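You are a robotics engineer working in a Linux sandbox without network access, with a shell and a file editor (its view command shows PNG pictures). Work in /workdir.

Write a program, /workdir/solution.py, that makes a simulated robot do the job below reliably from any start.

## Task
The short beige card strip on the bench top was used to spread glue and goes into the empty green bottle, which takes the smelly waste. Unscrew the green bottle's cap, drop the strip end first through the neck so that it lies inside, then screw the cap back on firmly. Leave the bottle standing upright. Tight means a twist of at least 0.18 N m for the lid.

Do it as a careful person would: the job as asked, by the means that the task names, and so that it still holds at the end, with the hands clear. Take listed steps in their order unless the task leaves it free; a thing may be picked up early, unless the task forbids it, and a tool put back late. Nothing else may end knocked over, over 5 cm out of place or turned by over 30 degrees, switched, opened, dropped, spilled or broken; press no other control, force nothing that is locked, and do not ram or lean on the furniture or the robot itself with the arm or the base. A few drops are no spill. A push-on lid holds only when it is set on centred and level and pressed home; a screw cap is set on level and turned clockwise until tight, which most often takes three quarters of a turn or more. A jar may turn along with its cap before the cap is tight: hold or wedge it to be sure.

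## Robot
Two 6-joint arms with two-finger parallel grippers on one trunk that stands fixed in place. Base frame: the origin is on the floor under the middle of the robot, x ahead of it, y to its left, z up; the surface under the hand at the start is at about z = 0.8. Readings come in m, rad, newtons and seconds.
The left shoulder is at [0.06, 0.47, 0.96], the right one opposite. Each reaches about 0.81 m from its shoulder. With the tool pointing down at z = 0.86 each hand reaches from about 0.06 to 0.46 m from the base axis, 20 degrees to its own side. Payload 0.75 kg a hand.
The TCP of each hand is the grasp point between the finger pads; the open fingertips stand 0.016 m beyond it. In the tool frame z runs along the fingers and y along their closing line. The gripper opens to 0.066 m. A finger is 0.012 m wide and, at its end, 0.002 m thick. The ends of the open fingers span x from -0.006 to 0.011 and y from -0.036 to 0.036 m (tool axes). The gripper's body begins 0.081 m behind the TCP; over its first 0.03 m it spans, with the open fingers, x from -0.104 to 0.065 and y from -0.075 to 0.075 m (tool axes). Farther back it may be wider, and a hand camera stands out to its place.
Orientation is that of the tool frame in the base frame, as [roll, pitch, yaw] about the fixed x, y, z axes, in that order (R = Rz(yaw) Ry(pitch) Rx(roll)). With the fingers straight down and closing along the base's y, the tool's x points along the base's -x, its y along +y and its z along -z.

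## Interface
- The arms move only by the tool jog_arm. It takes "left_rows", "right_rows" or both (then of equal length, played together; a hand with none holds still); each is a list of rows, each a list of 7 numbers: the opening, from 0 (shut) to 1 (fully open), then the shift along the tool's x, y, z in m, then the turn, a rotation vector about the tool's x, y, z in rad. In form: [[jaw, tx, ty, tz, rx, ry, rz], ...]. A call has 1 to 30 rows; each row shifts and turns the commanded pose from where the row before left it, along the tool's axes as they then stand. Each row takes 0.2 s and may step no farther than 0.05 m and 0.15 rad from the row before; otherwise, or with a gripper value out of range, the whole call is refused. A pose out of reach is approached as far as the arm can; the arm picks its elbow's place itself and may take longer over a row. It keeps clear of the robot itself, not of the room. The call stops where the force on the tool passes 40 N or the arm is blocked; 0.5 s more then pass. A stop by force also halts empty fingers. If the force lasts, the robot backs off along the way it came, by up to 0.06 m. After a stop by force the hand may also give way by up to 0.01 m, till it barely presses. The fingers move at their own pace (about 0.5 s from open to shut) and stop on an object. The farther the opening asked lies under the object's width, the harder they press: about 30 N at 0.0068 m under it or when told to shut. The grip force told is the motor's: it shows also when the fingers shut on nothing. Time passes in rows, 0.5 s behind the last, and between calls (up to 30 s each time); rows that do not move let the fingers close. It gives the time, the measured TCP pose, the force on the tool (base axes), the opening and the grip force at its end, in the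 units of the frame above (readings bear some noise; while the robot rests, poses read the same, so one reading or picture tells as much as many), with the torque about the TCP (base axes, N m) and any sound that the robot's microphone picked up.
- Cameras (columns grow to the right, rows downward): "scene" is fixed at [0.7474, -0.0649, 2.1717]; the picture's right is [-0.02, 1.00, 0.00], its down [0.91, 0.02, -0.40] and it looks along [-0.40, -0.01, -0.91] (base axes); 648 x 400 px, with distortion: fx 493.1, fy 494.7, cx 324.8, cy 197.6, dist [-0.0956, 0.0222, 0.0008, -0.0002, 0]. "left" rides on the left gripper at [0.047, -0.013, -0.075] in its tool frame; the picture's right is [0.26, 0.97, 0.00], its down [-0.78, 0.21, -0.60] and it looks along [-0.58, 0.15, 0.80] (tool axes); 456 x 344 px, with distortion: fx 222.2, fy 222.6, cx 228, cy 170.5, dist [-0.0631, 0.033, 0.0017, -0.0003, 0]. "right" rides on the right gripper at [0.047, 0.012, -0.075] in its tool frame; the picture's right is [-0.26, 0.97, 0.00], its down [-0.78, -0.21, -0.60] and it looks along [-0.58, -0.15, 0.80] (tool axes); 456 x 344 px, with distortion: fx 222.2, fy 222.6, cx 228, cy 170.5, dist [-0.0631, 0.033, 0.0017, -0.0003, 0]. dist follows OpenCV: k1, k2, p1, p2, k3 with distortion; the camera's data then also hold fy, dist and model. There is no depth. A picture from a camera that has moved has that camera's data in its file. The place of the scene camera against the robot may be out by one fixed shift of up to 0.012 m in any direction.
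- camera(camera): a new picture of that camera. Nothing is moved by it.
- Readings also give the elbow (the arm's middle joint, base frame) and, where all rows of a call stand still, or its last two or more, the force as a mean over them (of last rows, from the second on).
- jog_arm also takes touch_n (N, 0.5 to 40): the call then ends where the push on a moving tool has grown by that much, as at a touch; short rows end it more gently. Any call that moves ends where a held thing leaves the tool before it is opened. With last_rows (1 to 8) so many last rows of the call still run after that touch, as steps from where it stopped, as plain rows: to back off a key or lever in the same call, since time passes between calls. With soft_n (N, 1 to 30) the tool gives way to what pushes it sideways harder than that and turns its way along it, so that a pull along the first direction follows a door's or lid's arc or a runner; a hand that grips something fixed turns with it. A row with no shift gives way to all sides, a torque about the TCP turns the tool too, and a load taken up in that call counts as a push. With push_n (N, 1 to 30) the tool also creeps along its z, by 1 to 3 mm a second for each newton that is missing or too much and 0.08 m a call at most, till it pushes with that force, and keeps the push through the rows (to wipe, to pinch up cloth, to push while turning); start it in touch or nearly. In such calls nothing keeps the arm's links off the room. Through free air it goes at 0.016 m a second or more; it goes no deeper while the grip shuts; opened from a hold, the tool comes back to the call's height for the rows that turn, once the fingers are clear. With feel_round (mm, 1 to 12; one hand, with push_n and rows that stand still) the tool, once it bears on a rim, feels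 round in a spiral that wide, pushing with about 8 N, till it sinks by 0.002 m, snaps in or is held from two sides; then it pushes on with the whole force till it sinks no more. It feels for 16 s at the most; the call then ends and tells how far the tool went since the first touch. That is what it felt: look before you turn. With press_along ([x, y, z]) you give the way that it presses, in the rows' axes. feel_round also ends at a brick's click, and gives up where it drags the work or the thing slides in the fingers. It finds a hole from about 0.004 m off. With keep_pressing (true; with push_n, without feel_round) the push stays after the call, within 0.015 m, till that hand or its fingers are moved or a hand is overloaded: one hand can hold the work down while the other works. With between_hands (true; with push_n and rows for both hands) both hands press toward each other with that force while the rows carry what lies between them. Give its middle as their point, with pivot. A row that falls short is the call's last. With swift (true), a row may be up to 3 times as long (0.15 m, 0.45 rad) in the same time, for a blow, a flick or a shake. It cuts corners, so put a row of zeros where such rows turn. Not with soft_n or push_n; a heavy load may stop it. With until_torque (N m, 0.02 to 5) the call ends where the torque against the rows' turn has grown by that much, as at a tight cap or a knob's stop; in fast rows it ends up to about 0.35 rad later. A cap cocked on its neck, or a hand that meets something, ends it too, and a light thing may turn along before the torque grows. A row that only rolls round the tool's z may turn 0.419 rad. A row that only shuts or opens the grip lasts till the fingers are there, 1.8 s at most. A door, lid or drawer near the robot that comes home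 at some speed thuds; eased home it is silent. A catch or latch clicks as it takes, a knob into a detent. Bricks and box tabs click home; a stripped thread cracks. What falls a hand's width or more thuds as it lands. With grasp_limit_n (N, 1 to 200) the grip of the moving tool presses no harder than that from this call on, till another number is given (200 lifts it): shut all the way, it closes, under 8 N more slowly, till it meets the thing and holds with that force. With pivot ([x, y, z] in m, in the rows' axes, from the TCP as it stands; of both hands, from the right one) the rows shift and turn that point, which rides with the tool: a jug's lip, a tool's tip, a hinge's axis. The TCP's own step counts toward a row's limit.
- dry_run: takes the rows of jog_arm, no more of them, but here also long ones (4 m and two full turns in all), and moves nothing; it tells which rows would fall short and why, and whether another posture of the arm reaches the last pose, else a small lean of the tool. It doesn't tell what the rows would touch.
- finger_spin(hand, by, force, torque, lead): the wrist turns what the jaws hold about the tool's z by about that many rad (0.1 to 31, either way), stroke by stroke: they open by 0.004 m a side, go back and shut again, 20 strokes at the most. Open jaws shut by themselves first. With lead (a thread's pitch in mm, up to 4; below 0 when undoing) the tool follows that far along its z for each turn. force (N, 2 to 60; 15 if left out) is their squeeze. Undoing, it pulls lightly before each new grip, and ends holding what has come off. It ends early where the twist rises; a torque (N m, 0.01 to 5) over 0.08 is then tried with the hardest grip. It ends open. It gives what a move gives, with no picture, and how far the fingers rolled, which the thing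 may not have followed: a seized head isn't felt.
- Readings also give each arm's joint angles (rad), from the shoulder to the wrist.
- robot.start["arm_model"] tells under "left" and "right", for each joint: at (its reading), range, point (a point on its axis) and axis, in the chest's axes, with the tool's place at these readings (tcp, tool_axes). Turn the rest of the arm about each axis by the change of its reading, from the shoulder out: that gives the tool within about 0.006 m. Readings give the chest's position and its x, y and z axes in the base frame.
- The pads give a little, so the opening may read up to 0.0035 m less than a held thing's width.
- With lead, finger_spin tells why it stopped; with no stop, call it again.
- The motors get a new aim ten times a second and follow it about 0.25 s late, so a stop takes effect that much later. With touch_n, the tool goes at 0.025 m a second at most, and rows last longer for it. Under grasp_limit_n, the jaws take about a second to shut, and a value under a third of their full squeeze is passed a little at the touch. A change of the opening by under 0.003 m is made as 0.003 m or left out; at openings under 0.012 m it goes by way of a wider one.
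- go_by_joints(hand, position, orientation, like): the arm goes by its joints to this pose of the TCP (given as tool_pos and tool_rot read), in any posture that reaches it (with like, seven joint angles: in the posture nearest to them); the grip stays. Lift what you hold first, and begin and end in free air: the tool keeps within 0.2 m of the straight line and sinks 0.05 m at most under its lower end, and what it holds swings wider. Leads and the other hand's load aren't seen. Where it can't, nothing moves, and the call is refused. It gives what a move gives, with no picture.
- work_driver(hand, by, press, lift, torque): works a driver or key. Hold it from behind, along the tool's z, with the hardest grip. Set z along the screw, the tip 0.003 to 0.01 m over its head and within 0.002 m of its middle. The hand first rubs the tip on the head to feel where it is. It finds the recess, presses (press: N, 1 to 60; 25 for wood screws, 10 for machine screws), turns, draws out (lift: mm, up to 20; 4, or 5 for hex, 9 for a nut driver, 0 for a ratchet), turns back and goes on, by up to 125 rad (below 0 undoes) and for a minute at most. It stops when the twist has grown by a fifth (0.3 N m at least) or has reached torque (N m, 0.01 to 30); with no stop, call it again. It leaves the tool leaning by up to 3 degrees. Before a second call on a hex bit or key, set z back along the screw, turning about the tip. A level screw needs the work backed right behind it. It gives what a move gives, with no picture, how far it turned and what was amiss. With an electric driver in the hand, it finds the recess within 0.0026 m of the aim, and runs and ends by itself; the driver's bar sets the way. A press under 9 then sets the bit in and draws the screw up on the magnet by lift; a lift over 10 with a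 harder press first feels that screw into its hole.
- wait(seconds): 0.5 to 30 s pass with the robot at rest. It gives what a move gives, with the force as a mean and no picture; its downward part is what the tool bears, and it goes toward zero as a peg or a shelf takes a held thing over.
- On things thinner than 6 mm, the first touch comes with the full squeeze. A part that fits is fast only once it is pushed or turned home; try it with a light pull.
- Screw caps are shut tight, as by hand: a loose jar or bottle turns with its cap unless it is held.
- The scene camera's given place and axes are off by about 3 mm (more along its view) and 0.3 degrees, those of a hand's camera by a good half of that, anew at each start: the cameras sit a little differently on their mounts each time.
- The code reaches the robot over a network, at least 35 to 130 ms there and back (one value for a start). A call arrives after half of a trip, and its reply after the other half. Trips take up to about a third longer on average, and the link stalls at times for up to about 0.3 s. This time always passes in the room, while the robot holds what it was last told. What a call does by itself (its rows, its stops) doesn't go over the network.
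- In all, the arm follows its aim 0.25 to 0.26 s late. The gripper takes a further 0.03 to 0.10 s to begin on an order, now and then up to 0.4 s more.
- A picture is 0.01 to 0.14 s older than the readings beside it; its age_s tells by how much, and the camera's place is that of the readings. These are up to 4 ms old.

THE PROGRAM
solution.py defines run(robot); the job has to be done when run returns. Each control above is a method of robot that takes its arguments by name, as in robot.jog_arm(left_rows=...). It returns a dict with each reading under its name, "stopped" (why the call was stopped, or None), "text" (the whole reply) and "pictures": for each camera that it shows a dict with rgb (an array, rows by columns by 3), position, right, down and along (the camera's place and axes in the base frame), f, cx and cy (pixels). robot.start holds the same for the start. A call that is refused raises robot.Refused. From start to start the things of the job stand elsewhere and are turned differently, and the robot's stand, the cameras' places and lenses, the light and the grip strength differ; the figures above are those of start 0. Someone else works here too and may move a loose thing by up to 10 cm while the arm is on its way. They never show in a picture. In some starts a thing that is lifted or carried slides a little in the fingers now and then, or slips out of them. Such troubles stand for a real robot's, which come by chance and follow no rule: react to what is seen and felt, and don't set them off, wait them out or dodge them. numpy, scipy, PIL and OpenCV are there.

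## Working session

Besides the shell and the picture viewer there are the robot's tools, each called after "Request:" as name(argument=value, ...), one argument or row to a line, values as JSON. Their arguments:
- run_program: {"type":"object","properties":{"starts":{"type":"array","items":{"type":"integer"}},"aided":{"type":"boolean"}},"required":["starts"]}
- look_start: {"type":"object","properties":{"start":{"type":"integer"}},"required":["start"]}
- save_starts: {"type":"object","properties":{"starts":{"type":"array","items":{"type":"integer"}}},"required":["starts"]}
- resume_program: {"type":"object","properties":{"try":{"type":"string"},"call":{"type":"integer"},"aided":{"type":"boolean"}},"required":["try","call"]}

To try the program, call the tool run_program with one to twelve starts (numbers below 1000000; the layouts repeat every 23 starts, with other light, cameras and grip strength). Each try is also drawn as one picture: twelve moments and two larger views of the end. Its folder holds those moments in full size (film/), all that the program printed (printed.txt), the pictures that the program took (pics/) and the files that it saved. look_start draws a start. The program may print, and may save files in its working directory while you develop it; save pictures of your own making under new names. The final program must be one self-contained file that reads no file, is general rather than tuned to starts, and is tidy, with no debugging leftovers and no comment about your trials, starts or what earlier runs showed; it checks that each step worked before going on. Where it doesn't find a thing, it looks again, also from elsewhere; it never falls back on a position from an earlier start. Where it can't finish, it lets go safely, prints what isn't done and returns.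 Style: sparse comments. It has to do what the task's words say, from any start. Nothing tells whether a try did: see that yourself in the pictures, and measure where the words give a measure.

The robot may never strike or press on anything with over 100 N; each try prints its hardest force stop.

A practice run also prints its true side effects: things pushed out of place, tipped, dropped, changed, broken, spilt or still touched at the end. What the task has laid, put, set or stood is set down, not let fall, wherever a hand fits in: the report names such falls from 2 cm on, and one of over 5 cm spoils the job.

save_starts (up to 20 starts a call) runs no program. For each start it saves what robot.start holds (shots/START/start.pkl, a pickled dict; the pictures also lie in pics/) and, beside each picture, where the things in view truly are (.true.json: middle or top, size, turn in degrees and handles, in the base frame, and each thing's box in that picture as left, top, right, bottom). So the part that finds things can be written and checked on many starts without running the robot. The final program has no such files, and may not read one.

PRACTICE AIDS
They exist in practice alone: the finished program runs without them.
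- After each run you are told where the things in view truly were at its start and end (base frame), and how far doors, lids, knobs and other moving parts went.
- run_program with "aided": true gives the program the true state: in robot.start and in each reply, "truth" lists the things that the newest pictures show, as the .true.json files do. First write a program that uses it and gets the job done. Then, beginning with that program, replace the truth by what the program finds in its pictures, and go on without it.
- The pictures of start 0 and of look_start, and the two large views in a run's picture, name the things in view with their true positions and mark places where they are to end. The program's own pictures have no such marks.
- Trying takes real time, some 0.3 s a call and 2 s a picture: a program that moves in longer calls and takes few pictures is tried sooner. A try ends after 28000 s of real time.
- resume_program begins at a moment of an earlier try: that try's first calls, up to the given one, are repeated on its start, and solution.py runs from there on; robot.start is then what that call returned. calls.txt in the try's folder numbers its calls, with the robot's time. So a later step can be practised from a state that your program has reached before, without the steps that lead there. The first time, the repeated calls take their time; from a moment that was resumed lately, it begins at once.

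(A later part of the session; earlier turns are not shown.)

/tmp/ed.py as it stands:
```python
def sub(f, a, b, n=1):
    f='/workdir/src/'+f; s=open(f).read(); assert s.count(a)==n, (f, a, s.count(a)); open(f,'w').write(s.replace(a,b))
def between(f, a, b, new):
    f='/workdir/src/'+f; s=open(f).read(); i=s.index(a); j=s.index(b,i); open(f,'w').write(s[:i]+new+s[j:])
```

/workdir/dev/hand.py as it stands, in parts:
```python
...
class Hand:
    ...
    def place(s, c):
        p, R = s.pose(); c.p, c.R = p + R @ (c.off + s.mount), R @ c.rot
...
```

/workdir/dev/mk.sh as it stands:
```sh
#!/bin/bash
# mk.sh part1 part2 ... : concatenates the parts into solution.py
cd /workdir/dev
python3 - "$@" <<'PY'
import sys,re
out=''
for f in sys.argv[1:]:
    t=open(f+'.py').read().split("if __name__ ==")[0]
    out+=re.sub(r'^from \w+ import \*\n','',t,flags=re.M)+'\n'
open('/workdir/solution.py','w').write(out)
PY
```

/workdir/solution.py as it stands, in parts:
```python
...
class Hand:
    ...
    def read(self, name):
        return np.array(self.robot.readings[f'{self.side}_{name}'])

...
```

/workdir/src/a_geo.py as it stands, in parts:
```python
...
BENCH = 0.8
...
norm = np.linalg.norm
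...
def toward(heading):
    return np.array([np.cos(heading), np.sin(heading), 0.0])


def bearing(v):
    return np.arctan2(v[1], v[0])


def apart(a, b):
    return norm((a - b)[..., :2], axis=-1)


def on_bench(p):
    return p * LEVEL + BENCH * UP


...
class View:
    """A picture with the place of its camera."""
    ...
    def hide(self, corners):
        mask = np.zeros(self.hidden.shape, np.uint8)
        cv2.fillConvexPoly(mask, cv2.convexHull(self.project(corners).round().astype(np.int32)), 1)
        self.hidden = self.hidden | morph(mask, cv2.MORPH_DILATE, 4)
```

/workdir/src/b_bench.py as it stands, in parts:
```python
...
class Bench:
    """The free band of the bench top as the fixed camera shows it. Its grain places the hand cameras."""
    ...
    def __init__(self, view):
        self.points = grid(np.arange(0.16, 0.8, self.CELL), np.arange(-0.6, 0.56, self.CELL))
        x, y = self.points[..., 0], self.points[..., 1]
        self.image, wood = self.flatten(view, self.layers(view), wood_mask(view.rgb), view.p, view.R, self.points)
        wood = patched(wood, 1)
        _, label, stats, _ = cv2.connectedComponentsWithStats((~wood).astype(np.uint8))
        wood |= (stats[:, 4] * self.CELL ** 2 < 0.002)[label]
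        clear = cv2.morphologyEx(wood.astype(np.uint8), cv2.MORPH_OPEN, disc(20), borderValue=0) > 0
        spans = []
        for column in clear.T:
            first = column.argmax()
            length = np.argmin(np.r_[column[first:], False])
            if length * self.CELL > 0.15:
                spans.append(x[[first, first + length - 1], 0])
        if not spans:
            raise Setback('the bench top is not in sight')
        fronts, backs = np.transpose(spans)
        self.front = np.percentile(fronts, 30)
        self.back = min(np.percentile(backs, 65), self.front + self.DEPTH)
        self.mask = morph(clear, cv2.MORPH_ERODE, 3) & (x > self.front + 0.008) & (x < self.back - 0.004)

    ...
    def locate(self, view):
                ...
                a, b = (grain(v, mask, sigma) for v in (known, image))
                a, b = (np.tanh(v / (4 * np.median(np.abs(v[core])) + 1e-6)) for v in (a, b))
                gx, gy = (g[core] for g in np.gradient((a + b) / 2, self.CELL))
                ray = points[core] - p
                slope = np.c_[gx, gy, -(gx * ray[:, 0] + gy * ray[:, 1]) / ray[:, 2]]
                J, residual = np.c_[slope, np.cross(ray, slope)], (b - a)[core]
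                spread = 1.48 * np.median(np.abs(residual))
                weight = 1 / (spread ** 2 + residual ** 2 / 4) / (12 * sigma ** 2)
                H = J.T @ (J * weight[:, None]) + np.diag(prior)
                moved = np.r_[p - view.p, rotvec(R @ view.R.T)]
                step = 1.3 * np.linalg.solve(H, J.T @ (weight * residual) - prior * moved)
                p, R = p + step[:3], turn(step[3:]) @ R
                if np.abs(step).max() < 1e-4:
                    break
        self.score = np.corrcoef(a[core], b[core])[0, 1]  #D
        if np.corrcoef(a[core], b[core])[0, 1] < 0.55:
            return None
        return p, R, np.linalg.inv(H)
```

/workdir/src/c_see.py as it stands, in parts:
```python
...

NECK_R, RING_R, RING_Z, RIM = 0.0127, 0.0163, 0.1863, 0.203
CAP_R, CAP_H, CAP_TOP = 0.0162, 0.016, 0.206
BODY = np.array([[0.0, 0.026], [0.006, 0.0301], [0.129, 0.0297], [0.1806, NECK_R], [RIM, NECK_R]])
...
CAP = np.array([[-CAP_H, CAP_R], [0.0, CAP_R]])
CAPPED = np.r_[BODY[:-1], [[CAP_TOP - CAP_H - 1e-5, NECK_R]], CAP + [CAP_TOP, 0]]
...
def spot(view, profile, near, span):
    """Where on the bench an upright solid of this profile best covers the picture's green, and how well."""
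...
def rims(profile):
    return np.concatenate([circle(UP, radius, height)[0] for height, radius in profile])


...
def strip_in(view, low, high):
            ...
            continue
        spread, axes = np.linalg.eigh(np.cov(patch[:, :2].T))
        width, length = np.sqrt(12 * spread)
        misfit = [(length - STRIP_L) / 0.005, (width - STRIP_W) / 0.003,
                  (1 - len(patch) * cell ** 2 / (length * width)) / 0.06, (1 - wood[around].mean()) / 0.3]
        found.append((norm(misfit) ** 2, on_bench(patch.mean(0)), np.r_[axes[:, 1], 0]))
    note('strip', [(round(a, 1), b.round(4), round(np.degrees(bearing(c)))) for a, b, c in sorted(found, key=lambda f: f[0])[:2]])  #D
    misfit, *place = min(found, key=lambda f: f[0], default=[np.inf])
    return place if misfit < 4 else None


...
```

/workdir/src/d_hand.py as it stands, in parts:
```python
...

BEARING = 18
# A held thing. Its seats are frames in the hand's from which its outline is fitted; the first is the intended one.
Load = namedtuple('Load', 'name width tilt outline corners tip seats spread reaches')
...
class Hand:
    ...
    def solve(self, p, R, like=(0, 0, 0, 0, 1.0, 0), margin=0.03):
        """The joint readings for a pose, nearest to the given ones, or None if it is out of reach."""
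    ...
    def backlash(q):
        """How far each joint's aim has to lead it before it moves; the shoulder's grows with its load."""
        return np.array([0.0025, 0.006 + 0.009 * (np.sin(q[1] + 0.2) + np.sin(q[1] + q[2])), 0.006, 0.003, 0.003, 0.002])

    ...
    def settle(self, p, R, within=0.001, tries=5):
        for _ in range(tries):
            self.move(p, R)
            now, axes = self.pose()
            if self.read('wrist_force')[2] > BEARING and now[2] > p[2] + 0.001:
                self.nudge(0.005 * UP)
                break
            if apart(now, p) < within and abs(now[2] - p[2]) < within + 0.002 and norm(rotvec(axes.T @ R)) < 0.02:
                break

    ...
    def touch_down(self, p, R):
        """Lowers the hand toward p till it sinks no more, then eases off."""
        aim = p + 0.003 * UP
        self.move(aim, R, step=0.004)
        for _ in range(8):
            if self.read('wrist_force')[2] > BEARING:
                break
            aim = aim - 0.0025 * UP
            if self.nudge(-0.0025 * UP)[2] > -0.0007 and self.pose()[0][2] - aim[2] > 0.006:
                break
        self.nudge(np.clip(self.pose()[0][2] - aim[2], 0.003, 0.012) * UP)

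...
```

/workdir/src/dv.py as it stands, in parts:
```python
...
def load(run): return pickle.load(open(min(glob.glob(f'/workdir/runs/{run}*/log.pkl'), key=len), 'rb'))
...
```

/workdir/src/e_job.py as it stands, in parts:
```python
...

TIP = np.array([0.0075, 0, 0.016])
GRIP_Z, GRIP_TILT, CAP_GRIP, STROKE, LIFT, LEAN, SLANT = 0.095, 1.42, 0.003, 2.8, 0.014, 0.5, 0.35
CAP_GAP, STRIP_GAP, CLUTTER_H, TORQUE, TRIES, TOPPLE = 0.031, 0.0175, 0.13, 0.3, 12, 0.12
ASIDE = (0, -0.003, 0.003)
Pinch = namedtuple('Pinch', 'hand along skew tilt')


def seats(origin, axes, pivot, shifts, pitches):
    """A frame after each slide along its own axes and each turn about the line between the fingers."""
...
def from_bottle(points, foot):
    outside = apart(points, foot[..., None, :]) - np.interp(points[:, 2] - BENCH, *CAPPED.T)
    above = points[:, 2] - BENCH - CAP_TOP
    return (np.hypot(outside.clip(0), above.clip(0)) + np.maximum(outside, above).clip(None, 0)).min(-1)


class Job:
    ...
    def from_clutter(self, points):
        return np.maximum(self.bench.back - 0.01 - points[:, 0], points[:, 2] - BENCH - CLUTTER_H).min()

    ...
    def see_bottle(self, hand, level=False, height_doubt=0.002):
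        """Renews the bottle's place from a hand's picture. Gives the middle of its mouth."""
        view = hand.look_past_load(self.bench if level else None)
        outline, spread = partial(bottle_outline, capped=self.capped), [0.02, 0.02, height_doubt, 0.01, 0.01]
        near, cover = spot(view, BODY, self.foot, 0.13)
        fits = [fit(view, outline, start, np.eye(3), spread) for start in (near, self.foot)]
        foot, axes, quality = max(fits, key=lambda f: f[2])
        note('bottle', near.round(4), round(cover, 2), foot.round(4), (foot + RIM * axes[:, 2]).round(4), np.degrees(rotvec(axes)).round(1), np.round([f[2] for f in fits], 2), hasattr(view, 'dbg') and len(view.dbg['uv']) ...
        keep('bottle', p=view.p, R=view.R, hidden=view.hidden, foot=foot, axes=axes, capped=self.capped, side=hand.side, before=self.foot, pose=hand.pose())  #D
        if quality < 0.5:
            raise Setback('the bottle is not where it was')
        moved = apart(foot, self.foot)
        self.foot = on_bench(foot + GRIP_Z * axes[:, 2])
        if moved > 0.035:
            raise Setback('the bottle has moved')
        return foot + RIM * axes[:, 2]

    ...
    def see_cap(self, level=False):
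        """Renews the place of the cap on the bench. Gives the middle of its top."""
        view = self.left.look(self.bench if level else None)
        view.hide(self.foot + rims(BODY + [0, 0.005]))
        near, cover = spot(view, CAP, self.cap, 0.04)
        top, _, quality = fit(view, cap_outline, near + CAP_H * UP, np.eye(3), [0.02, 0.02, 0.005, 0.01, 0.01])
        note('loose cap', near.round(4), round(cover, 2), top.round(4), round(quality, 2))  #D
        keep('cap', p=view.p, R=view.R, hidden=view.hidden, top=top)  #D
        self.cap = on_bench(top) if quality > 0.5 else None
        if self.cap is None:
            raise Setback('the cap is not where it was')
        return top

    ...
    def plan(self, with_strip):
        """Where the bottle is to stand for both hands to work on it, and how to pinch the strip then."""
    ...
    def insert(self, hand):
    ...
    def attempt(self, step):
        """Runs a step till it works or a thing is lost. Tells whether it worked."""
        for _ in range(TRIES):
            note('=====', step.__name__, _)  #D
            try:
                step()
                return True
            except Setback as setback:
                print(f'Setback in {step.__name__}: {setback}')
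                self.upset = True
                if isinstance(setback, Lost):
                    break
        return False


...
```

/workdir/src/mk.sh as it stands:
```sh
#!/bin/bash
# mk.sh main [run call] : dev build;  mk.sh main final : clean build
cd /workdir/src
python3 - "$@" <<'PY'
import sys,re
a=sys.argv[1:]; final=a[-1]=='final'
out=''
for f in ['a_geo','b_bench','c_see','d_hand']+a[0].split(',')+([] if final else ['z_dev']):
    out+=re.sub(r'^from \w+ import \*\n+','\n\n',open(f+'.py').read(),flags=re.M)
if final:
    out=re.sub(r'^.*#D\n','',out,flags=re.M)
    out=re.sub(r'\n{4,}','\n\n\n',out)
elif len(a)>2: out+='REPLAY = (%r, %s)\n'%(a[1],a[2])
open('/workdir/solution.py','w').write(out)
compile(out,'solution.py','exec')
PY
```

View /workdir/runs/044_start121/film.png

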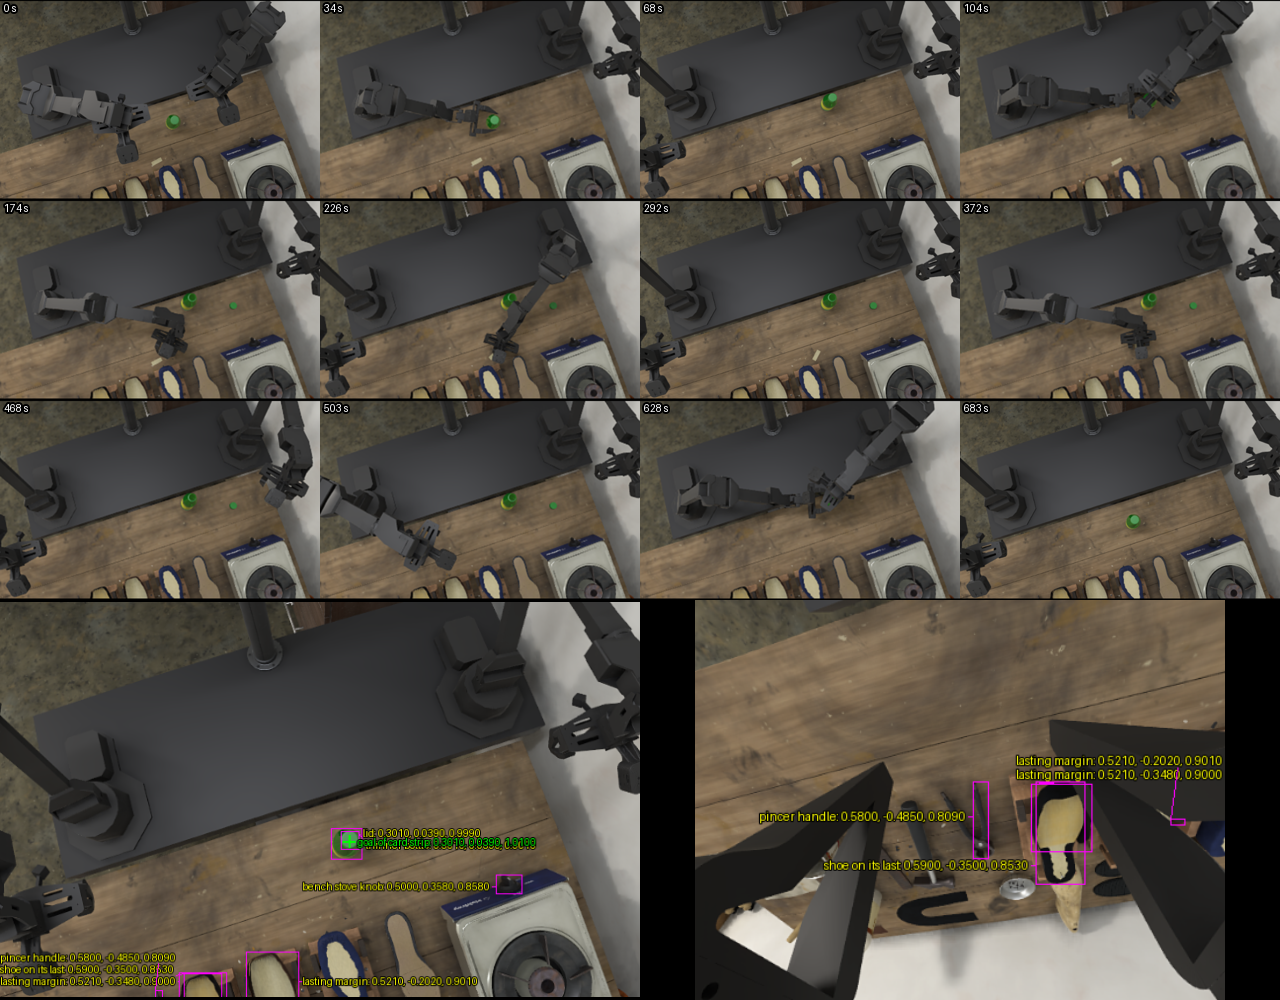

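```bash
cd /workdir; cat > /tmp/t38.py <<'E'
import re,glob
first,second=[],[]
for f in sorted(glob.glob('/workdir/runs/03[79]_*/out.txt')+glob.glob('/workdir/runs/04[04]_*/out.txt')):
    for l in open(f,errors='ignore'):
        if l.startswith('strip ['):
            m=re.findall(r'float64\(([\d.]+)\), array\(\[([^\]]*)\]',l)
            if m: first.append((float(m[0][0]),f[14:26],m[0][1]))
            if len(m)>1: second.append((float(m[1][0]),f[14:26],m[1][1]))
print(len(first)); print(*[x for x in sorted(first) if 1.0<x[0]<15],sep='\n'); print(); print(*sorted(second)[:8],sep='\n')
E
python3 /tmp/t38.py; grep -a -B25 "cap sits badly" runs/03[79]_*/out.txt runs/04[04]_*/out.txt | grep -a "held cap\|Setback\|loose cap\|grip" | cut -c1-200
```

```text
352
(1.5, '037_start14/', ' 0.4591, -0.114 ,  0.8   ')
(1.8, '040_start105', ' 0.4705, -0.1425,  0.8   ')
(4.0, '040_start116', ' 0.4911, -0.0523,  0.8   ')
(6.0, '040_start116', ' 0.4699, -0.0356,  0.8   ')
(9.1, '044_start121', '0.5032, 0.0986, 0.8   ')
(9.3, '039_start111', '0.5655, 0.1038, 0.8   ')
(9.4, '040_start117', '0.5623, 0.1504, 0.8   ')
(11.2, '039_start111', '0.574 , 0.1135, 0.8   ')
(13.2, '044_start121', '0.4999, 0.0939, 0.8   ')

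(4.4, '037_start14/', ' 0.5307, -0.3349,  0.8   ')
(4.4, '037_start14/', ' 0.5308, -0.3348,  0.8   ')
(5.8, '039_start107', '0.5621, 0.1088, 0.8   ')
(6.6, '040_start105', '0.561 , 0.1358, 0.8   ')
(7.1, '039_start107', '0.5602, 0.1064, 0.8   ')
(7.3, '044_start120', '0.5453, 0.0912, 0.8   ')
(7.9, '044_start120', '0.5481, 0.0901, 0.8   ')
(7.9, '044_start127', '0.5558, 0.0921, 0.8   ')
runs/039_start105/out.txt-  r grip 0 0.055 32.3 [0.3583 0.1264 0.8942]
runs/039_start105/out.txt-  l grip 0.055 0.0547 0.0 [0.2686 0.4493 1.1343]
runs/039_start105/out.txt-loose cap [0.3719 0.3417 0.8   ] 1.0 [0.3714 0.3415 0.8126] 0.89
runs/039_start105/out.txt-loose cap [0.3726 0.342  0.8   ] 1.0 [0.3721 0.3414 0.813 ] 0.96
runs/039_start105/out.txt-  l grip 0 0.031 31.9 [0.3729 0.3421 0.818 ]
runs/039_start105/out.txt-held cap [ 0.  -0.5  1.7] [-0.  -4.4 -0. ] 0.23 0.18 1
runs/039_start105/out.txt:Setback in screw_on: the cap sits badly in the fingers
```

```bash
cd /workdir; grep -a -B4 -A22 "held cap \[ 0.  -0.5  1.7\]" runs/039_start105/out.txt | cut -c1-200; cat /tmp/pics.py
```

```text
  l t363 [0.3727 0.3407 0.818 ] err [ 0.6 -0.7  2. ] [-0.3  0.1  0.1] F [ 3.8 -2.3 14. ] gap 0.0549 q [-0.4  0.2  2.2  0.   0.7 -0.4]
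  l grip 0 0.031 31.9 [0.3729 0.3421 0.818 ]
  l t366 [0.3721 0.3412 0.8299] err [-0.7 -0.9 -3.1] [-0.2  0.1 -0. ] F [  1.    1.5 -11.5] gap 0.031 q [-0.4  0.2  2.2  0.   0.8 -0.4]
  #179 pic left tle [0.347, 0.132, 0.902] 127 0 lid [0.361, 0.353, 0.82] -48 1
held cap [ 0.  -0.5  1.7] [-0.  -4.4 -0. ] 0.23 0.18 1
Setback in screw_on: the cap sits badly in the fingers
===== screw_on 1
  l t369 [0.3716 0.3418 0.9106] err [-0.5  0.6  0.7] [ 0.2 -0.1 -0.1] F [ -0.1   0.2 -10.6] gap 0.031 q [-0.4  0.   2.1  0.   1.  -0.4]
  room [0.03 0.03 0.03 0.03]
  l t371 [0.3734 0.3389 0.8992] err [ 0.4 -1.1  0.2] [-0.1 -0.  -0.2] F [ 0.5 -1.3  7. ] gap 0.031 q [-0.4  0.   2.1  0.   1.  -0. ]
  l t373 [0.3735 0.3393 0.8317] err [ 0.5 -0.7  0.7] [ 0.   0.2 -0.2] F [ 1.7 -1.5  7.3] gap 0.031 q [-0.4  0.2  2.2  0.   0.8 -0. ]
  l t374 [0.3736 0.3404 0.8213] err [ 0.6  0.4 -0.7] [ 0.1 -0.3  0.4] F [ 2.4 -0.6  6.7] gap 0.031 q [-0.4  0.2  2.2  0.   0.7 -0. ]
  nudge [-0.     -0.     -0.0025] [0.3732 0.3408 0.8186] [ 2.4 -1.8  7.5]
  nudge [-0.     -0.     -0.0025] [0.3733 0.3409 0.8179] [ 2.7 -0.5 15.3]
  nudge [-0.     -0.     -0.0025] [0.3734 0.341  0.8178] [ 0.5  0.4 21.6]
  nudge [0.     0.     0.0033] [0.3734 0.341  0.8179] [-1.  -0.5 15. ]
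  l grip 0.066 0.0659 0.1 [0.3739 0.3423 0.8181]
  l t384 [0.3725 0.3419 0.8954] err [-1.3 -0.4 -2.7] [ 0.2  0.2 -0. ] F [  1.1  -1.1 -10.4] gap 0.0659 q [-0.4  0.   2.1  0.   1.  -0. ]
  room [0.03 0.03 0.03 0.03]
  l t387 [0.2688 0.4478 1.1304] err [-1.2 -2.2  0.4] [-0.1 -0.4 -0.2] F [ 2.8 -1.1 -8.1] gap 0.0659 q [-0.1 -0.5  1.8  0.   1.8 -0.1]
  r grip 0.066 0.0659 0.1 [0.3596 0.1272 0.8942]
  r t391 [0.3178 0.0462 0.895 ] err [-1.3 -0.6  0.8] [-0.2 -0.3  0.3] F [  8.2  14.3 -10.8] gap 0.0659 q [ 1.1  0.6  2.   0.  -0.8  0. ]
  room [0.03 0.03 0.03 0.03]
  r t397 [ 0.27   -0.4535  1.1274] err [ 0.  -3.5 -2.6] [ 0.7 -0.  -0.3] F [ 1.8  1.5 -8.2] gap 0.0659 q [ 0.1 -0.5  1.8 -0.   1.8  0.2]
  #194 pic scene tle [0.348, 0.132, 0.901] 127 0 lid [0.362, 0.353, 0.808] -71 0
scene bottle [0.3509 0.1308 0.8   ] 1.0
plan 0.0 None [0.351 0.131 0.8  ] [0.351 0.131 0.8  ]
import sys; sys.path.insert(0,'/workdir/src')
from dv import *
ims=[]
for a in sys.argv[1:]:
    if '_' in a: log=load(a); run=a; continue
    i=int(a); v=View(list(log[i][2]['pictures'].values())[0])
    im=big(v,1); im=cv2.resize(im,(570,430),interpolation=cv2.INTER_CUBIC)
    ims.append(label(im,run+' '+a))
sheet(ims,3)
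```

```bash
cd /workdir; grep -a -B1 "^held cap" runs/039_start105/out.txt runs/040_start105/out.txt | cut -c1-150 | head -14; python3 /tmp/pics.py 039_start105 179 $(grep -a -B1 "^held cap" runs/039_start105/out.txt | grep -ao "#[0-9]*" | tr -d '#' | sed -n 2,3p)
```

```text
runs/039_start105/out.txt-  #179 pic left tle [0.347, 0.132, 0.902] 127 0 lid [0.361, 0.353, 0.82] -48 1
runs/039_start105/out.txt:held cap [ 0.  -0.5  1.7] [-0.  -4.4 -0. ] 0.23 0.18 1
--
runs/039_start105/out.txt-  #219 pic left tle [0.351, 0.132, 0.902] 127 0 lid [0.363, 0.356, 0.821] -73 1
runs/039_start105/out.txt:held cap [-0.4 -3.9 -1.1] [-0.  -0.1 -0. ] 0.8 0.8 2
--
runs/039_start105/out.txt-  #229 pic left tle [0.351, 0.133, 0.902] 127 0 lid [0.353, 0.131, 1.025] 15 0
runs/039_start105/out.txt:held cap [-0.5 -3.1 -1.3] [ 0.  -0.5  0. ] 0.85 0.85 4
--
runs/040_start105/out.txt-  #162 pic left tle [0.352, 0.133, 0.901] 126 0 rip [0.367, 0.128, 0.829] -148 79 lid [0.363, 0.355, 0.82] -48 1
runs/040_start105/out.txt:held cap [ 4.2 -2.4  1.6] [-0.  18.8  0. ] 0.77 0.78 19
--
runs/040_start105/out.txt-  #172 pic left tle [0.352, 0.133, 0.901] 126 0 rip [0.367, 0.128, 0.829] -148 79 lid [0.351, 0.132, 1.022] 41 1
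runs/040_start105/out.txt:held cap [-1.1 -3.2 -0.9] [ 0.  -0.4  0. ] 0.78 0.63 20
```

View /tmp/m.png

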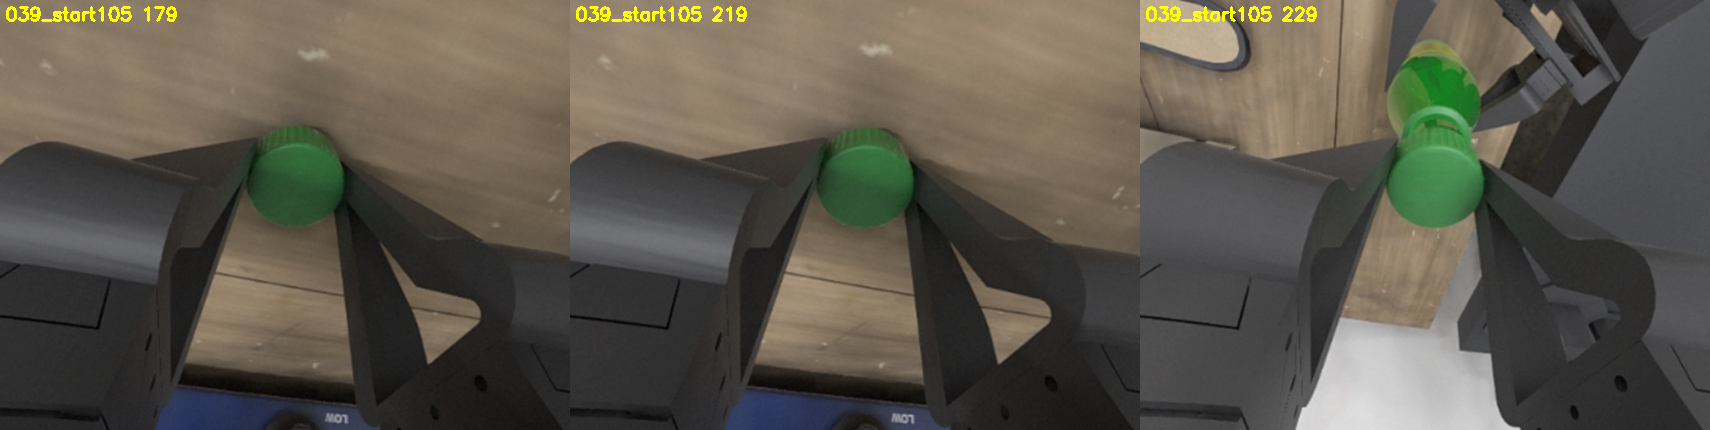

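```bash
cd /workdir; sed -i 's/return place if misfit < 4 else None/return place if misfit < 3 else None/' src/c_see.py; sed -n '/costs, plan = min(options/,/def over_mouth/p' src/e_job.py; cat /tmp/t5.py; cat src/dv.py; cat > /tmp/t39.py <<'E'
import sys,glob; sys.path.insert(0,'/workdir/src')
from dv import *
for d in sorted(glob.glob('/workdir/runs/03[79]_*')+glob.glob('/workdir/runs/04[04]_*')):
    log=load(d.split('/')[-1]); first=None; prev=None
    for i,(n,k,o) in enumerate(log):
        for t in o.get('truth',[]):
            if t['name']=='card strip':
                c=np.array(t['centre'])
                if prev is not None and c[2]<0.803 and prev[2]<0.803 and np.linalg.norm(c-prev)>0.04: print(d[-12:],i,prev[:2],c[:2],t['yaw'])
                prev=c
E
python3 /tmp/t39.py
```

```text
        costs, plan = min(options, key=lambda option: option[0].min(), default=(np.array([np.inf]), None))
        note('plan', costs.min().round(1), plan and (plan.hand.side, plan.along.round(2), round(plan.skew, 2), plan.tilt), self.foot.round(3), len(spots) and spots[costs.argmin()].round(3))  #D
        if costs.min() > 25:
            raise Setback('the things are out of reach')
        return spots[costs.argmin()], plan

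    # The bottle

    def reach_bottle(self):
        hand = self.right
        hand.grip(hand.WIDEST)
        for back, height, tilt in ((0.24, 0.24, 0.1), (0.16, 0.2, 0.5)):
            heading = hand.heading(self.foot)
            self.travel(hand, self.foot - back * toward(heading) + height * UP, tool_axes(heading, tilt))
            self.see_bottle(hand, level=True)
        self.travel(hand, *self.side_grip(self.foot, 0.11), like=np.zeros(6))
        hand.way_out = -0.09 * toward(hand.heading(self.foot))
        for back in (0.075, 0.05, 0.027):
            self.see_bottle(hand)
            hand.settle(*self.side_grip(self.foot, back), within=0.0015)
        self.see_bottle(hand)
        hand.move(*self.side_grip(self.foot, -0.003), step=0.008)

    def hold_bottle(self):
        if self.right.way_out is None:
            self.reach_bottle()
        if self.right.grip(0) < 0.05:
            raise Setback('the fingers missed the bottle')
        self.home = self.foot if self.home is None else self.home

    def over_mouth(self, roll):
import sys,time; sys.path.insert(0,'/workdir/src')
from dv import *
from e_job import *
class F: pass
for i in range(23):
    f=F(); f.start=s=pickle.load(open(f'/workdir/shots/{i}/start.pkl','rb')); v=View(s['pictures']['scene']); J=Job(f); J.bench=B=Bench(v)
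    if i==7: B.back=0.53
    T={t['name']:t for t in json.load(open(f'/workdir/shots/{i}/pics/000_scene.true.json'))['things']}
    J.foot=on_bench(np.array(T['thinner bottle']['centre'])); st=T['card strip']; J.strip=on_bench(np.array(st['centre'])),toward(np.radians(st['yaw']))
    t=time.time(); print(i,end=' '); w,p=J.plan(True); print('      hold',J.can_hold(J.foot),'R %.2f L %.2f'%(apart(w,J.right.shoulder),apart(w,J.left.shoulder)),'%.1fs'%(time.time()-t))
import pickle, json, sys, glob, builtins
builtins.note = print
from d_hand import *
np.set_printoptions(suppress=True, linewidth=200)
def load(run): return pickle.load(open(min(glob.glob(f'/workdir/runs/{run}*/log.pkl'), key=len), 'rb'))
def kept(run): return pickle.load(open(min(glob.glob(f'/workdir/runs/{run}*/kept.pkl'), key=len), 'rb'))
def reading(log, i): return [x[2] for x in log[:i + 1] if 'left_tool_pos' in x[2]][-1]
def tool(o, side): return np.array(o[side + '_tool_pos']), Rotation.from_euler('xyz', o[side + '_tool_rot']).as_matrix()
def big(v, s=2, gamma=0.8): return cv2.resize(((v.rgb[..., ::-1] / 255) ** gamma * 255).astype(np.uint8), None, fx=s, fy=s, interpolation=cv2.INTER_CUBIC)
def px(u, s): return tuple(np.round((u + .5) * s - .5).astype(int).tolist())
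def draw(v, s=2):
    im = big(v, s)
    for u, g in zip(v.dbg['uv'], v.dbg['good']): cv2.circle(im, px(u, s), 1, (255, 0, 255) if g else (0, 0, 255), -1)
    return im
def sheet(ims, cols, out='/tmp/m.png'):
    ims = list(ims)
    while len(ims) % cols: ims.append(ims[0] * 0)
    cv2.imwrite(out, np.vstack([np.hstack(ims[i:i + cols]) for i in range(0, len(ims), cols)]))
def views(run, tag):
    log = load(run)
    for t, i, k in kept(run):
        if t != tag: continue
        v = View(list(log[i][2]['pictures'].values())[0]); v.p, v.R, v.hidden = k['p'], k['R'], k['hidden']
        yield i, v, k
def label(im, text):
    cv2.putText(im, text, (5, 20), 0, 0.6, (0, 255, 255), 2); return im
/037_start24 70 [ 0.48  -0.053] [0.498 0.004] 124.0
s/037_start4 55 [0.381 0.07 ] [0.324 0.099] -91.0
039_start106 65 [ 0.453 -0.122] [ 0.458 -0.193] -44.0
039_start107 74 [ 0.461 -0.115] [ 0.511 -0.072] -110.0
039_start108 88 [ 0.366 -0.08 ] [ 0.409 -0.117] -93.0
039_start109 81 [0.436 0.084] [0.412 0.134] 109.0
040_start105 80 [ 0.472 -0.073] [ 0.457 -0.132] -29.0
040_start106 69 [ 0.453 -0.122] [ 0.487 -0.076] -41.0
040_start107 68 [ 0.461 -0.115] [ 0.421 -0.176] -107.0
040_start110 52 [ 0.492 -0.026] [0.442 0.053] -94.0
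040_start113 80 [0.459 0.11 ] [0.402 0.092] 124.0
044_start116 68 [ 0.48  -0.053] [ 0.425 -0.063] 104.0
044_start120 78 [0.359 0.108] [0.417 0.039] 101.0
044_start121 87 [ 0.447 -0.084] [ 0.445 -0.025] -79.0
```

```bash
cd /workdir; cat > /tmp/t40.py <<'E'
import sys,time; sys.path.insert(0,'/workdir/src')
from dv import *
from e_job import *
import builtins
last=[]
builtins.note=lambda *a: last.append(a)
class F: pass
rng=np.random.default_rng(int(sys.argv[1])); costs=[]
for i in range(int(sys.argv[1]),23,2):
    f=F(); f.start=s=pickle.load(open(f'/workdir/shots/{i}/start.pkl','rb')); v=View(s['pictures']['scene']); J=Job(f); J.bench=B=Bench(v)
    if i==7: B.back=0.53
    T={t['name']:t for t in json.load(open(f'/workdir/shots/{i}/pics/000_scene.true.json'))['things']}
    J.foot=on_bench(np.array(T['thinner bottle']['centre'])); st=T['card strip']; p0=on_bench(np.array(st['centre'])); J.strip=p0,toward(np.radians(st['yaw']))
    J.foot=J.plan(True)[0]; J.cap=np.array([(B.front+B.back)/2-0.02,0.34,0.8]); n=0
    while n<16:
        p=p0+rng.uniform(0.05,0.1)*toward(rng.uniform(0,6.3)); a=toward(np.radians(st['yaw']+rng.uniform(-20,20)))
        if not B.front+0.03<p[0]<B.back+0.01 or apart(p,J.foot)<0.06: continue
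        n+=1; J.strip=p,a
        try: J.plan(True)
        except Setback: print(i,'FAIL',round(B.front,3),round(B.back,3),p.round(3),round(np.degrees(bearing(a))),last[-1][1:],flush=True)
        costs.append(last[-1][1])
print(np.percentile(costs,[50,80,90,95,99]),len(costs))
E
(timeout 560 python3 /tmp/t40.py 0 > /tmp/o0 2>&1 & timeout 560 python3 /tmp/t40.py 1 > /tmp/o1 2>&1; wait); cut -c1-200 /tmp/o0 /tmp/o1
```

```text
[ 0.6    4.96   9.09  12.935 23.19 ] 192
1 FAIL 0.23 0.52 [0.528 0.001 0.8  ] 119 (np.float64(31.3), ('left', array([ 0.49, -0.87, -0.  ]), np.float64(0.75), 0.66), array([0.37, 0.12, 0.8 ]), array([0.29, 0.08, 0.8 ]))
21 FAIL 0.234 0.524 [0.528 0.079 0.8  ] 113 (np.float64(27.4), ('left', array([ 0.4 , -0.92, -0.  ]), np.float64(0.75), 0.66), array([0.294, 0.1  , 0.8  ]), array([0.294, 0.1  , 0.8  ]))
21 FAIL 0.234 0.524 [0.531 0.112 0.8  ] 112 (np.float64(30.5), ('left', array([ 0.38, -0.92, -0.  ]), np.float64(0.75), 0.66), array([0.294, 0.1  , 0.8  ]), array([0.294, 0.1  , 0.8  ]))
[ 0.8    3.9    6.6   14.45  28.175] 176
```

```bash
cd /workdir/src; ./mk.sh e_job final; cd ..; wc solution.py; python3 -m pyflakes solution.py 2>&1 | head; awk 'length>120 {print FILENAME": "FNR": "length": "$0}' solution.py; grep -n "#" solution.py; python3 - <<'E'
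import ast,re,collections
s=open('/workdir/solution.py').read(); t=ast.parse(s)
names=collections.Counter(re.findall(r'[A-Za-z_]\w*',s))
print('once:',[n for n,c in names.items() if c==1 and any((isinstance(x,(ast.FunctionDef,ast.ClassDef)) and x.name==n) or (isinstance(x,ast.Name) and isinstance(x.ctx,ast.Store) and x.id==n) or (isinstance(x,ast.Attribute) and isinstance(x.ctx,ast.Store) and x.attr==n) for x in ast.walk(t))])
for f in ast.walk(t):
    if isinstance(f,ast.FunctionDef):
        st={x.id for x in ast.walk(f) if isinstance(x,ast.Name) and isinstance(x.ctx,ast.Store)}|{a.arg for a in f.args.args}
        ld={x.id for x in ast.walk(f) if isinstance(x,ast.Name) and isinstance(x.ctx,ast.Load)}
        u=st-ld-{'_','self'}
        if u: print(f.name,u)
E
```

```text
 1372  7809 63243 solution.py
python3.13: No module named pyflakes
solution.py: 303: 121:             step = np.linalg.solve(J.T @ (J * weight[:, None]) + np.diag(prior), J.T @ (weight * offset) - prior * moved)
solution.py: 354: 128:     heads = [(*flanks(eye, profile, np.arange(0.192, height - 0.001, 0.002)), capped), (top[outer], top_normals[outer], capped)]
solution.py: 474: 121:         ((-0.005, 0.01), (0.023,), (0.016,)), ((-0.01, 0.02), (0.034,), (-0.02,)), ((-0.015, 0.025), (0.045,), (-0.05,)),
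solution.py: 540: 123:         if any(q is None or abs(q[4]) < 0.25 or abs(q[5]) > 2.9 for q in postures) or np.ptp(postures, axis=0).max() > 1.3:
solution.py: 601: 126:         origin, axes, quality = min((f for f in fits if f[2] > best - 0.05), key=lambda f: norm(f[0] + f[1] @ load.tip - tip))
solution.py: 633: 121:         return np.array([0.0025, 0.006 + 0.009 * (np.sin(q[1] + 0.2) + np.sin(q[1] + q[2])), 0.006, 0.003, 0.003, 0.002])
solution.py: 653: 123:             self.slack = np.where(np.abs(end - begin) > 0.003, slack, np.clip((q - end) / self.backlash(q) + slack, -1, 1))
solution.py: 828: 131:                 room = min(0.2, 4 * from_bottle(points, self.foot), 8 * self.from_clutter(points), *apart(np.array(others), place))
solution.py: 829: 128:                 options.append((room - 0.05 * norm(place[:2] - [middle - 0.02, 0.34 * side]) - 0.02 * abs(swivel), place, p, R))
solution.py: 1249: 125:         """Hooks the strip's low corner into the mouth, leads it to the wall and straightens it. Tells whether it went in."""
solution.py: 1268: 134:         for ways in (((0.004, -0.004), (0.011, -0.005)), ((0.012, -0.007, LEAN / 2), (0.012, -0.012, 0), (0.009, -0.018, 0, TOPPLE))):
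441:# A held thing. Its seats are frames in the hand's from which its outline is fitted; the first is the intended one.
777:    # Moving about
855:    # Finding things
948:    # Planning
1006:    # The bottle
1103:    # The cap
1203:    # The strip
1295:    # The steps of the job
once: ['run']
__init__ {'y'}
see_load {'quality'}
see_bottle {'cover'}
see_cap {'cover'}
```

```bash
cd /workdir; cat > /tmp/t41.py <<'E'
import sys,glob; sys.path.insert(0,'/workdir/src')
from dv import *
on,off=[],[]
for d in sorted(glob.glob('/workdir/runs/039_*')+glob.glob('/workdir/runs/044_*')):
    log=load(d.split('/')[-1]); seen=set()
    for i,(n,k,o) in enumerate(log):
        if n=='camera' and k['camera']=='scene':
            T={t['name']:np.array(t['centre']) for t in o['truth']}
            if 'lid' not in T: print(d,'no lid',i); continue
            down=T['lid'][2]<0.82
            if down in seen: continue
            seen.add(down); v=View(o['pictures']['scene'])
            foot,c=spot(v,BODY if down else CAPPED,np.array([0.4,0.1,BENCH]),0.4)
            v.hide(foot+rims(BODY+[0,0.012])); p,c=spot(v,CAP,np.array([0.4,0.1,BENCH]),0.45)
            (on if down else off).append((round(float(c),2),round(float(apart(p,T['lid']))*1e3)))
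print(on); print(off)
E
python3 /tmp/t41.py
```

```text
/workdir/runs/039_start106 no lid 3
/workdir/runs/039_start106 no lid 4
/workdir/runs/039_start106 no lid 222
[(1.0, 4), (1.0, 11), (1.0, 11), (1.0, 10), (1.0, 9), (1.0, 14), (1.0, 11), (1.0, 11), (1.0, 10), (1.0, 13), (1.0, 8), (1.0, 15), (1.0, 8), (1.0, 12), (1.0, 8), (1.0, 9), (1.0, 5), (1.0, 4), (1.0, 8), (1.0, 4), (1.0, 10), (1.0, 6), (1.0, 12), (1.0, 7)]
[(0.0, 643), (0.0, 627), (0.0, 39), (0.0, 55), (0.0, 29), (0.0, 69), (0.0, 22), (0.0, 59), (0.0, 88), (0.0, 536), (0.0, 19), (0.0, 718), (0.0, 64), (0.0, 34), (0.0, 24), (0.0, 92), (0.0, 61), (0.0, 27), (0.0, 120), (0.0, 83), (0.0, 100), (0.0, 62), (0.0, 781)]
```

```bash
cd /workdir/src; cp -r /workdir/src /tmp/src_bak_044; cat > /tmp/e2.py <<'E'
import sys; sys.path.insert(0,'/tmp')
from ed import *
f='c_see.py'
sub(f,'''            step = np.linalg.solve(J.T @ (J * weight[:, None]) + np.diag(prior), J.T @ (weight * offset) - prior * moved)
''','''            H = J.T @ (J * weight[:, None]) + np.diag(prior)
            step = np.linalg.solve(H, J.T @ (weight * offset) - prior * moved)
''')
sub(f,'''0.002)), capped), (top[outer], top_normals[outer], capped)]''','''0.002)), capped),
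             (top[outer], top_normals[outer], capped)]''')
sub(f,'''NECK_R, RING_R, RING_Z, RIM =''','''# Shapes in metres. The profiles of round things are rows of height and radius.
NECK_R, RING_R, RING_Z, RIM =''')
f='b_bench.py'
sub(f,"x, y = self.points[..., 0], self.points[..., 1]","x = self.points[..., 0]")
f='d_hand.py'
sub(f,'''        ((-0.005, 0.01), (0.023,), (0.016,)), ((-0.01, 0.02), (0.034,), (-0.02,)), ((-0.015, 0.025), (0.045,), (-0.05,)),
        ((-0.03, 0.03), (0.04, 0.075), (-0.081, -0.105)), ((-0.104, -0.06, 0.065), (0.025,), (-0.081, -0.13)),
        ((-0.04, 0.04), (0.035,), (-0.16, -0.2, -0.24))) for x in xs for y in ys for z in zs])''','''        ((-0.005, 0.01), (0.023,), (0.016,)),
        ((-0.01, 0.02), (0.034,), (-0.02,)),
        ((-0.015, 0.025), (0.045,), (-0.05,)),
        ((-0.03, 0.03), (0.04, 0.075), (-0.081, -0.105)),
        ((-0.104, -0.06, 0.065), (0.025,), (-0.081, -0.13)),
        ((-0.04, 0.04), (0.035,), (-0.16, -0.2, -0.24))) for x, y, z in product(xs, ys, zs)])''')
sub(f,'''        if any(q is None or abs(q[4]) < 0.25 or abs(q[5]) > 2.9 for q in postures) or np.ptp(postures, axis=0).max() > 1.3:
            return None
''','''        awkward = any(q is None or abs(q[4]) < 0.25 or abs(q[5]) > 2.9 for q in postures)
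        if awkward or np.ptp(postures, axis=0).max() > 1.3:
            return None
''')
sub(f,'''        origin, axes, quality = min((f for f in fits if f[2] > best - 0.05), key=lambda f: norm(f[0] + f[1] @ load.tip - tip))
''','''        origin, axes = min((f[:2] for f in fits if f[2] > best - 0.05), key=lambda f: norm(f[0] + f[1] @ load.tip - tip))
        quality = best  #D
''')
sub(f,'''        origin, axes = min((f[:2] for f in fits if f[2] > best - 0.05), key=lambda f: norm(f[0] + f[1] @ load.tip - tip))
''','''        good = [f[:2] for f in fits if f[2] > best - 0.05]
        origin, axes = min(good, key=lambda f: norm(f[0] + f[1] @ load.tip - tip))
''')
sub(f,'''        return np.array([0.0025, 0.006 + 0.009 * (np.sin(q[1] + 0.2) + np.sin(q[1] + q[2])), 0.006, 0.003, 0.003, 0.002])
''','''        reach = np.sin(q[1] + 0.2) + np.sin(q[1] + q[2])
        return np.array([0.0025, 0.006 + 0.009 * reach, 0.006, 0.003, 0.003, 0.002])
''')
sub(f,'''            self.slack = np.where(np.abs(end - begin) > 0.003, slack, np.clip((q - end) / self.backlash(q) + slack, -1, 1))
''','''            stuck = np.clip((q - end) / self.backlash(q) + slack, -1, 1)
            self.slack = np.where(np.abs(end - begin) > 0.003, slack, stuck)
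''')
sub(f,"BEARING = 18\n","BEARING_N = 18\n")
sub(f,"> BEARING and","> BEARING_N and"); sub(f,"> BEARING:","> BEARING_N:")
f='e_job.py'
sub(f,'''                room = min(0.2, 4 * from_bottle(points, self.foot), 8 * self.from_clutter(points), *apart(np.array(others), place))
                options.append((room - 0.05 * norm(place[:2] - [middle - 0.02, 0.34 * side]) - 0.02 * abs(swivel), place, p, R))
''','''                room = min(0.2, 4 * from_bottle(points, self.foot), 8 * self.from_clutter(points),
                           *apart(np.array(others), place))
                detour = 0.05 * norm(place[:2] - [middle - 0.02, 0.34 * side]) + 0.02 * abs(swivel)
                options.append((room - detour, place, p, R))
''')
sub(f,'''"""Hooks the strip's low corner into the mouth, leads it to the wall and straightens it. Tells whether it went in."""''','''"""Hooks the strip's low corner into the mouth, leads it to the wall and straightens it. True if it went in."""''')
sub(f,'''        for ways in (((0.004, -0.004), (0.011, -0.005)), ((0.012, -0.007, LEAN / 2), (0.012, -0.012, 0), (0.009, -0.018, 0, TOPPLE))):
''','''        hooking = (0.004, -0.004), (0.011, -0.005)
        straightening = (0.012, -0.007, LEAN / 2), (0.012, -0.012, 0), (0.009, -0.018, 0, TOPPLE)
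        for ways in (hooking, straightening):
''')
sub(f,"near, cover = spot(view, BODY, self.foot, 0.13)","near, _ = spot(view, BODY, self.foot, 0.13)\n        cover = _  #D")
sub(f,"near, cover = spot(view, CAP, self.cap, 0.04)","near, _ = spot(view, CAP, self.cap, 0.04)\n        cover = _  #D")
between(f,"TIP = np.array","Pinch = namedtuple",'''TIP = np.array([0.0075, 0, 0.016])
CAP_GAP, STRIP_GAP = 0.031, 0.0175
GRIP_Z, CAP_GRIP, LIFT, CLUTTER_H = 0.095, 0.003, 0.014, 0.13
GRIP_TILT, STROKE, LEAN, SLANT, TOPPLE = 1.42, 2.8, 0.5, 0.35, 0.12
TORQUE = 0.3  # The 0.18 N m that make the cap tight, and room for the wrist's friction.
TRIES = 12
ASIDE = (0, -0.003, 0.003)
''')
sub(f,'''            except Setback as setback:
                print(f'Setback''','''            except (Setback, np.linalg.LinAlgError, cv2.error) as setback:
                print(f'Setback''')
E
python3 /tmp/e2.py && ./mk.sh e_job final && cd .. && awk 'length>120 {print FNR": "length": "$0}' solution.py; grep -n "note(\|keep(\|show()\|dbg\|truth\|tell" solution.py; sed -n '/def attempt/,$p' solution.py
```

```text
    def attempt(self, step):
        """Runs a step till it works or a thing is lost. Tells whether it worked."""
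        for _ in range(TRIES):
            try:
                step()
                return True
            except (Setback, np.linalg.LinAlgError, cv2.error) as setback:
                print(f'Setback in {step.__name__}: {setback}')
                self.upset = True
                if isinstance(setback, Lost):
                    break
        return False


def run(robot):
    job = Job(robot)
    inside = job.attempt(job.unscrew) and job.attempt(job.drop_strip)
    closed = job.tight or job.attempt(job.screw_on)
    standing = job.home is None or job.attempt(job.put_back)
    clear = job.attempt(job.clear_hands)
    undone = [text for done, text in (
        (inside, 'the strip is not known to be in the bottle'), (closed, 'the cap is not on tight'),
        (standing, 'the bottle is not known to stand in its place'), (clear, 'the hands are not clear')) if not done]
    print('Not done: ' + '; '.join(undone) if undone else 'Done: the strip is in the bottle and the cap is on tight.')
```

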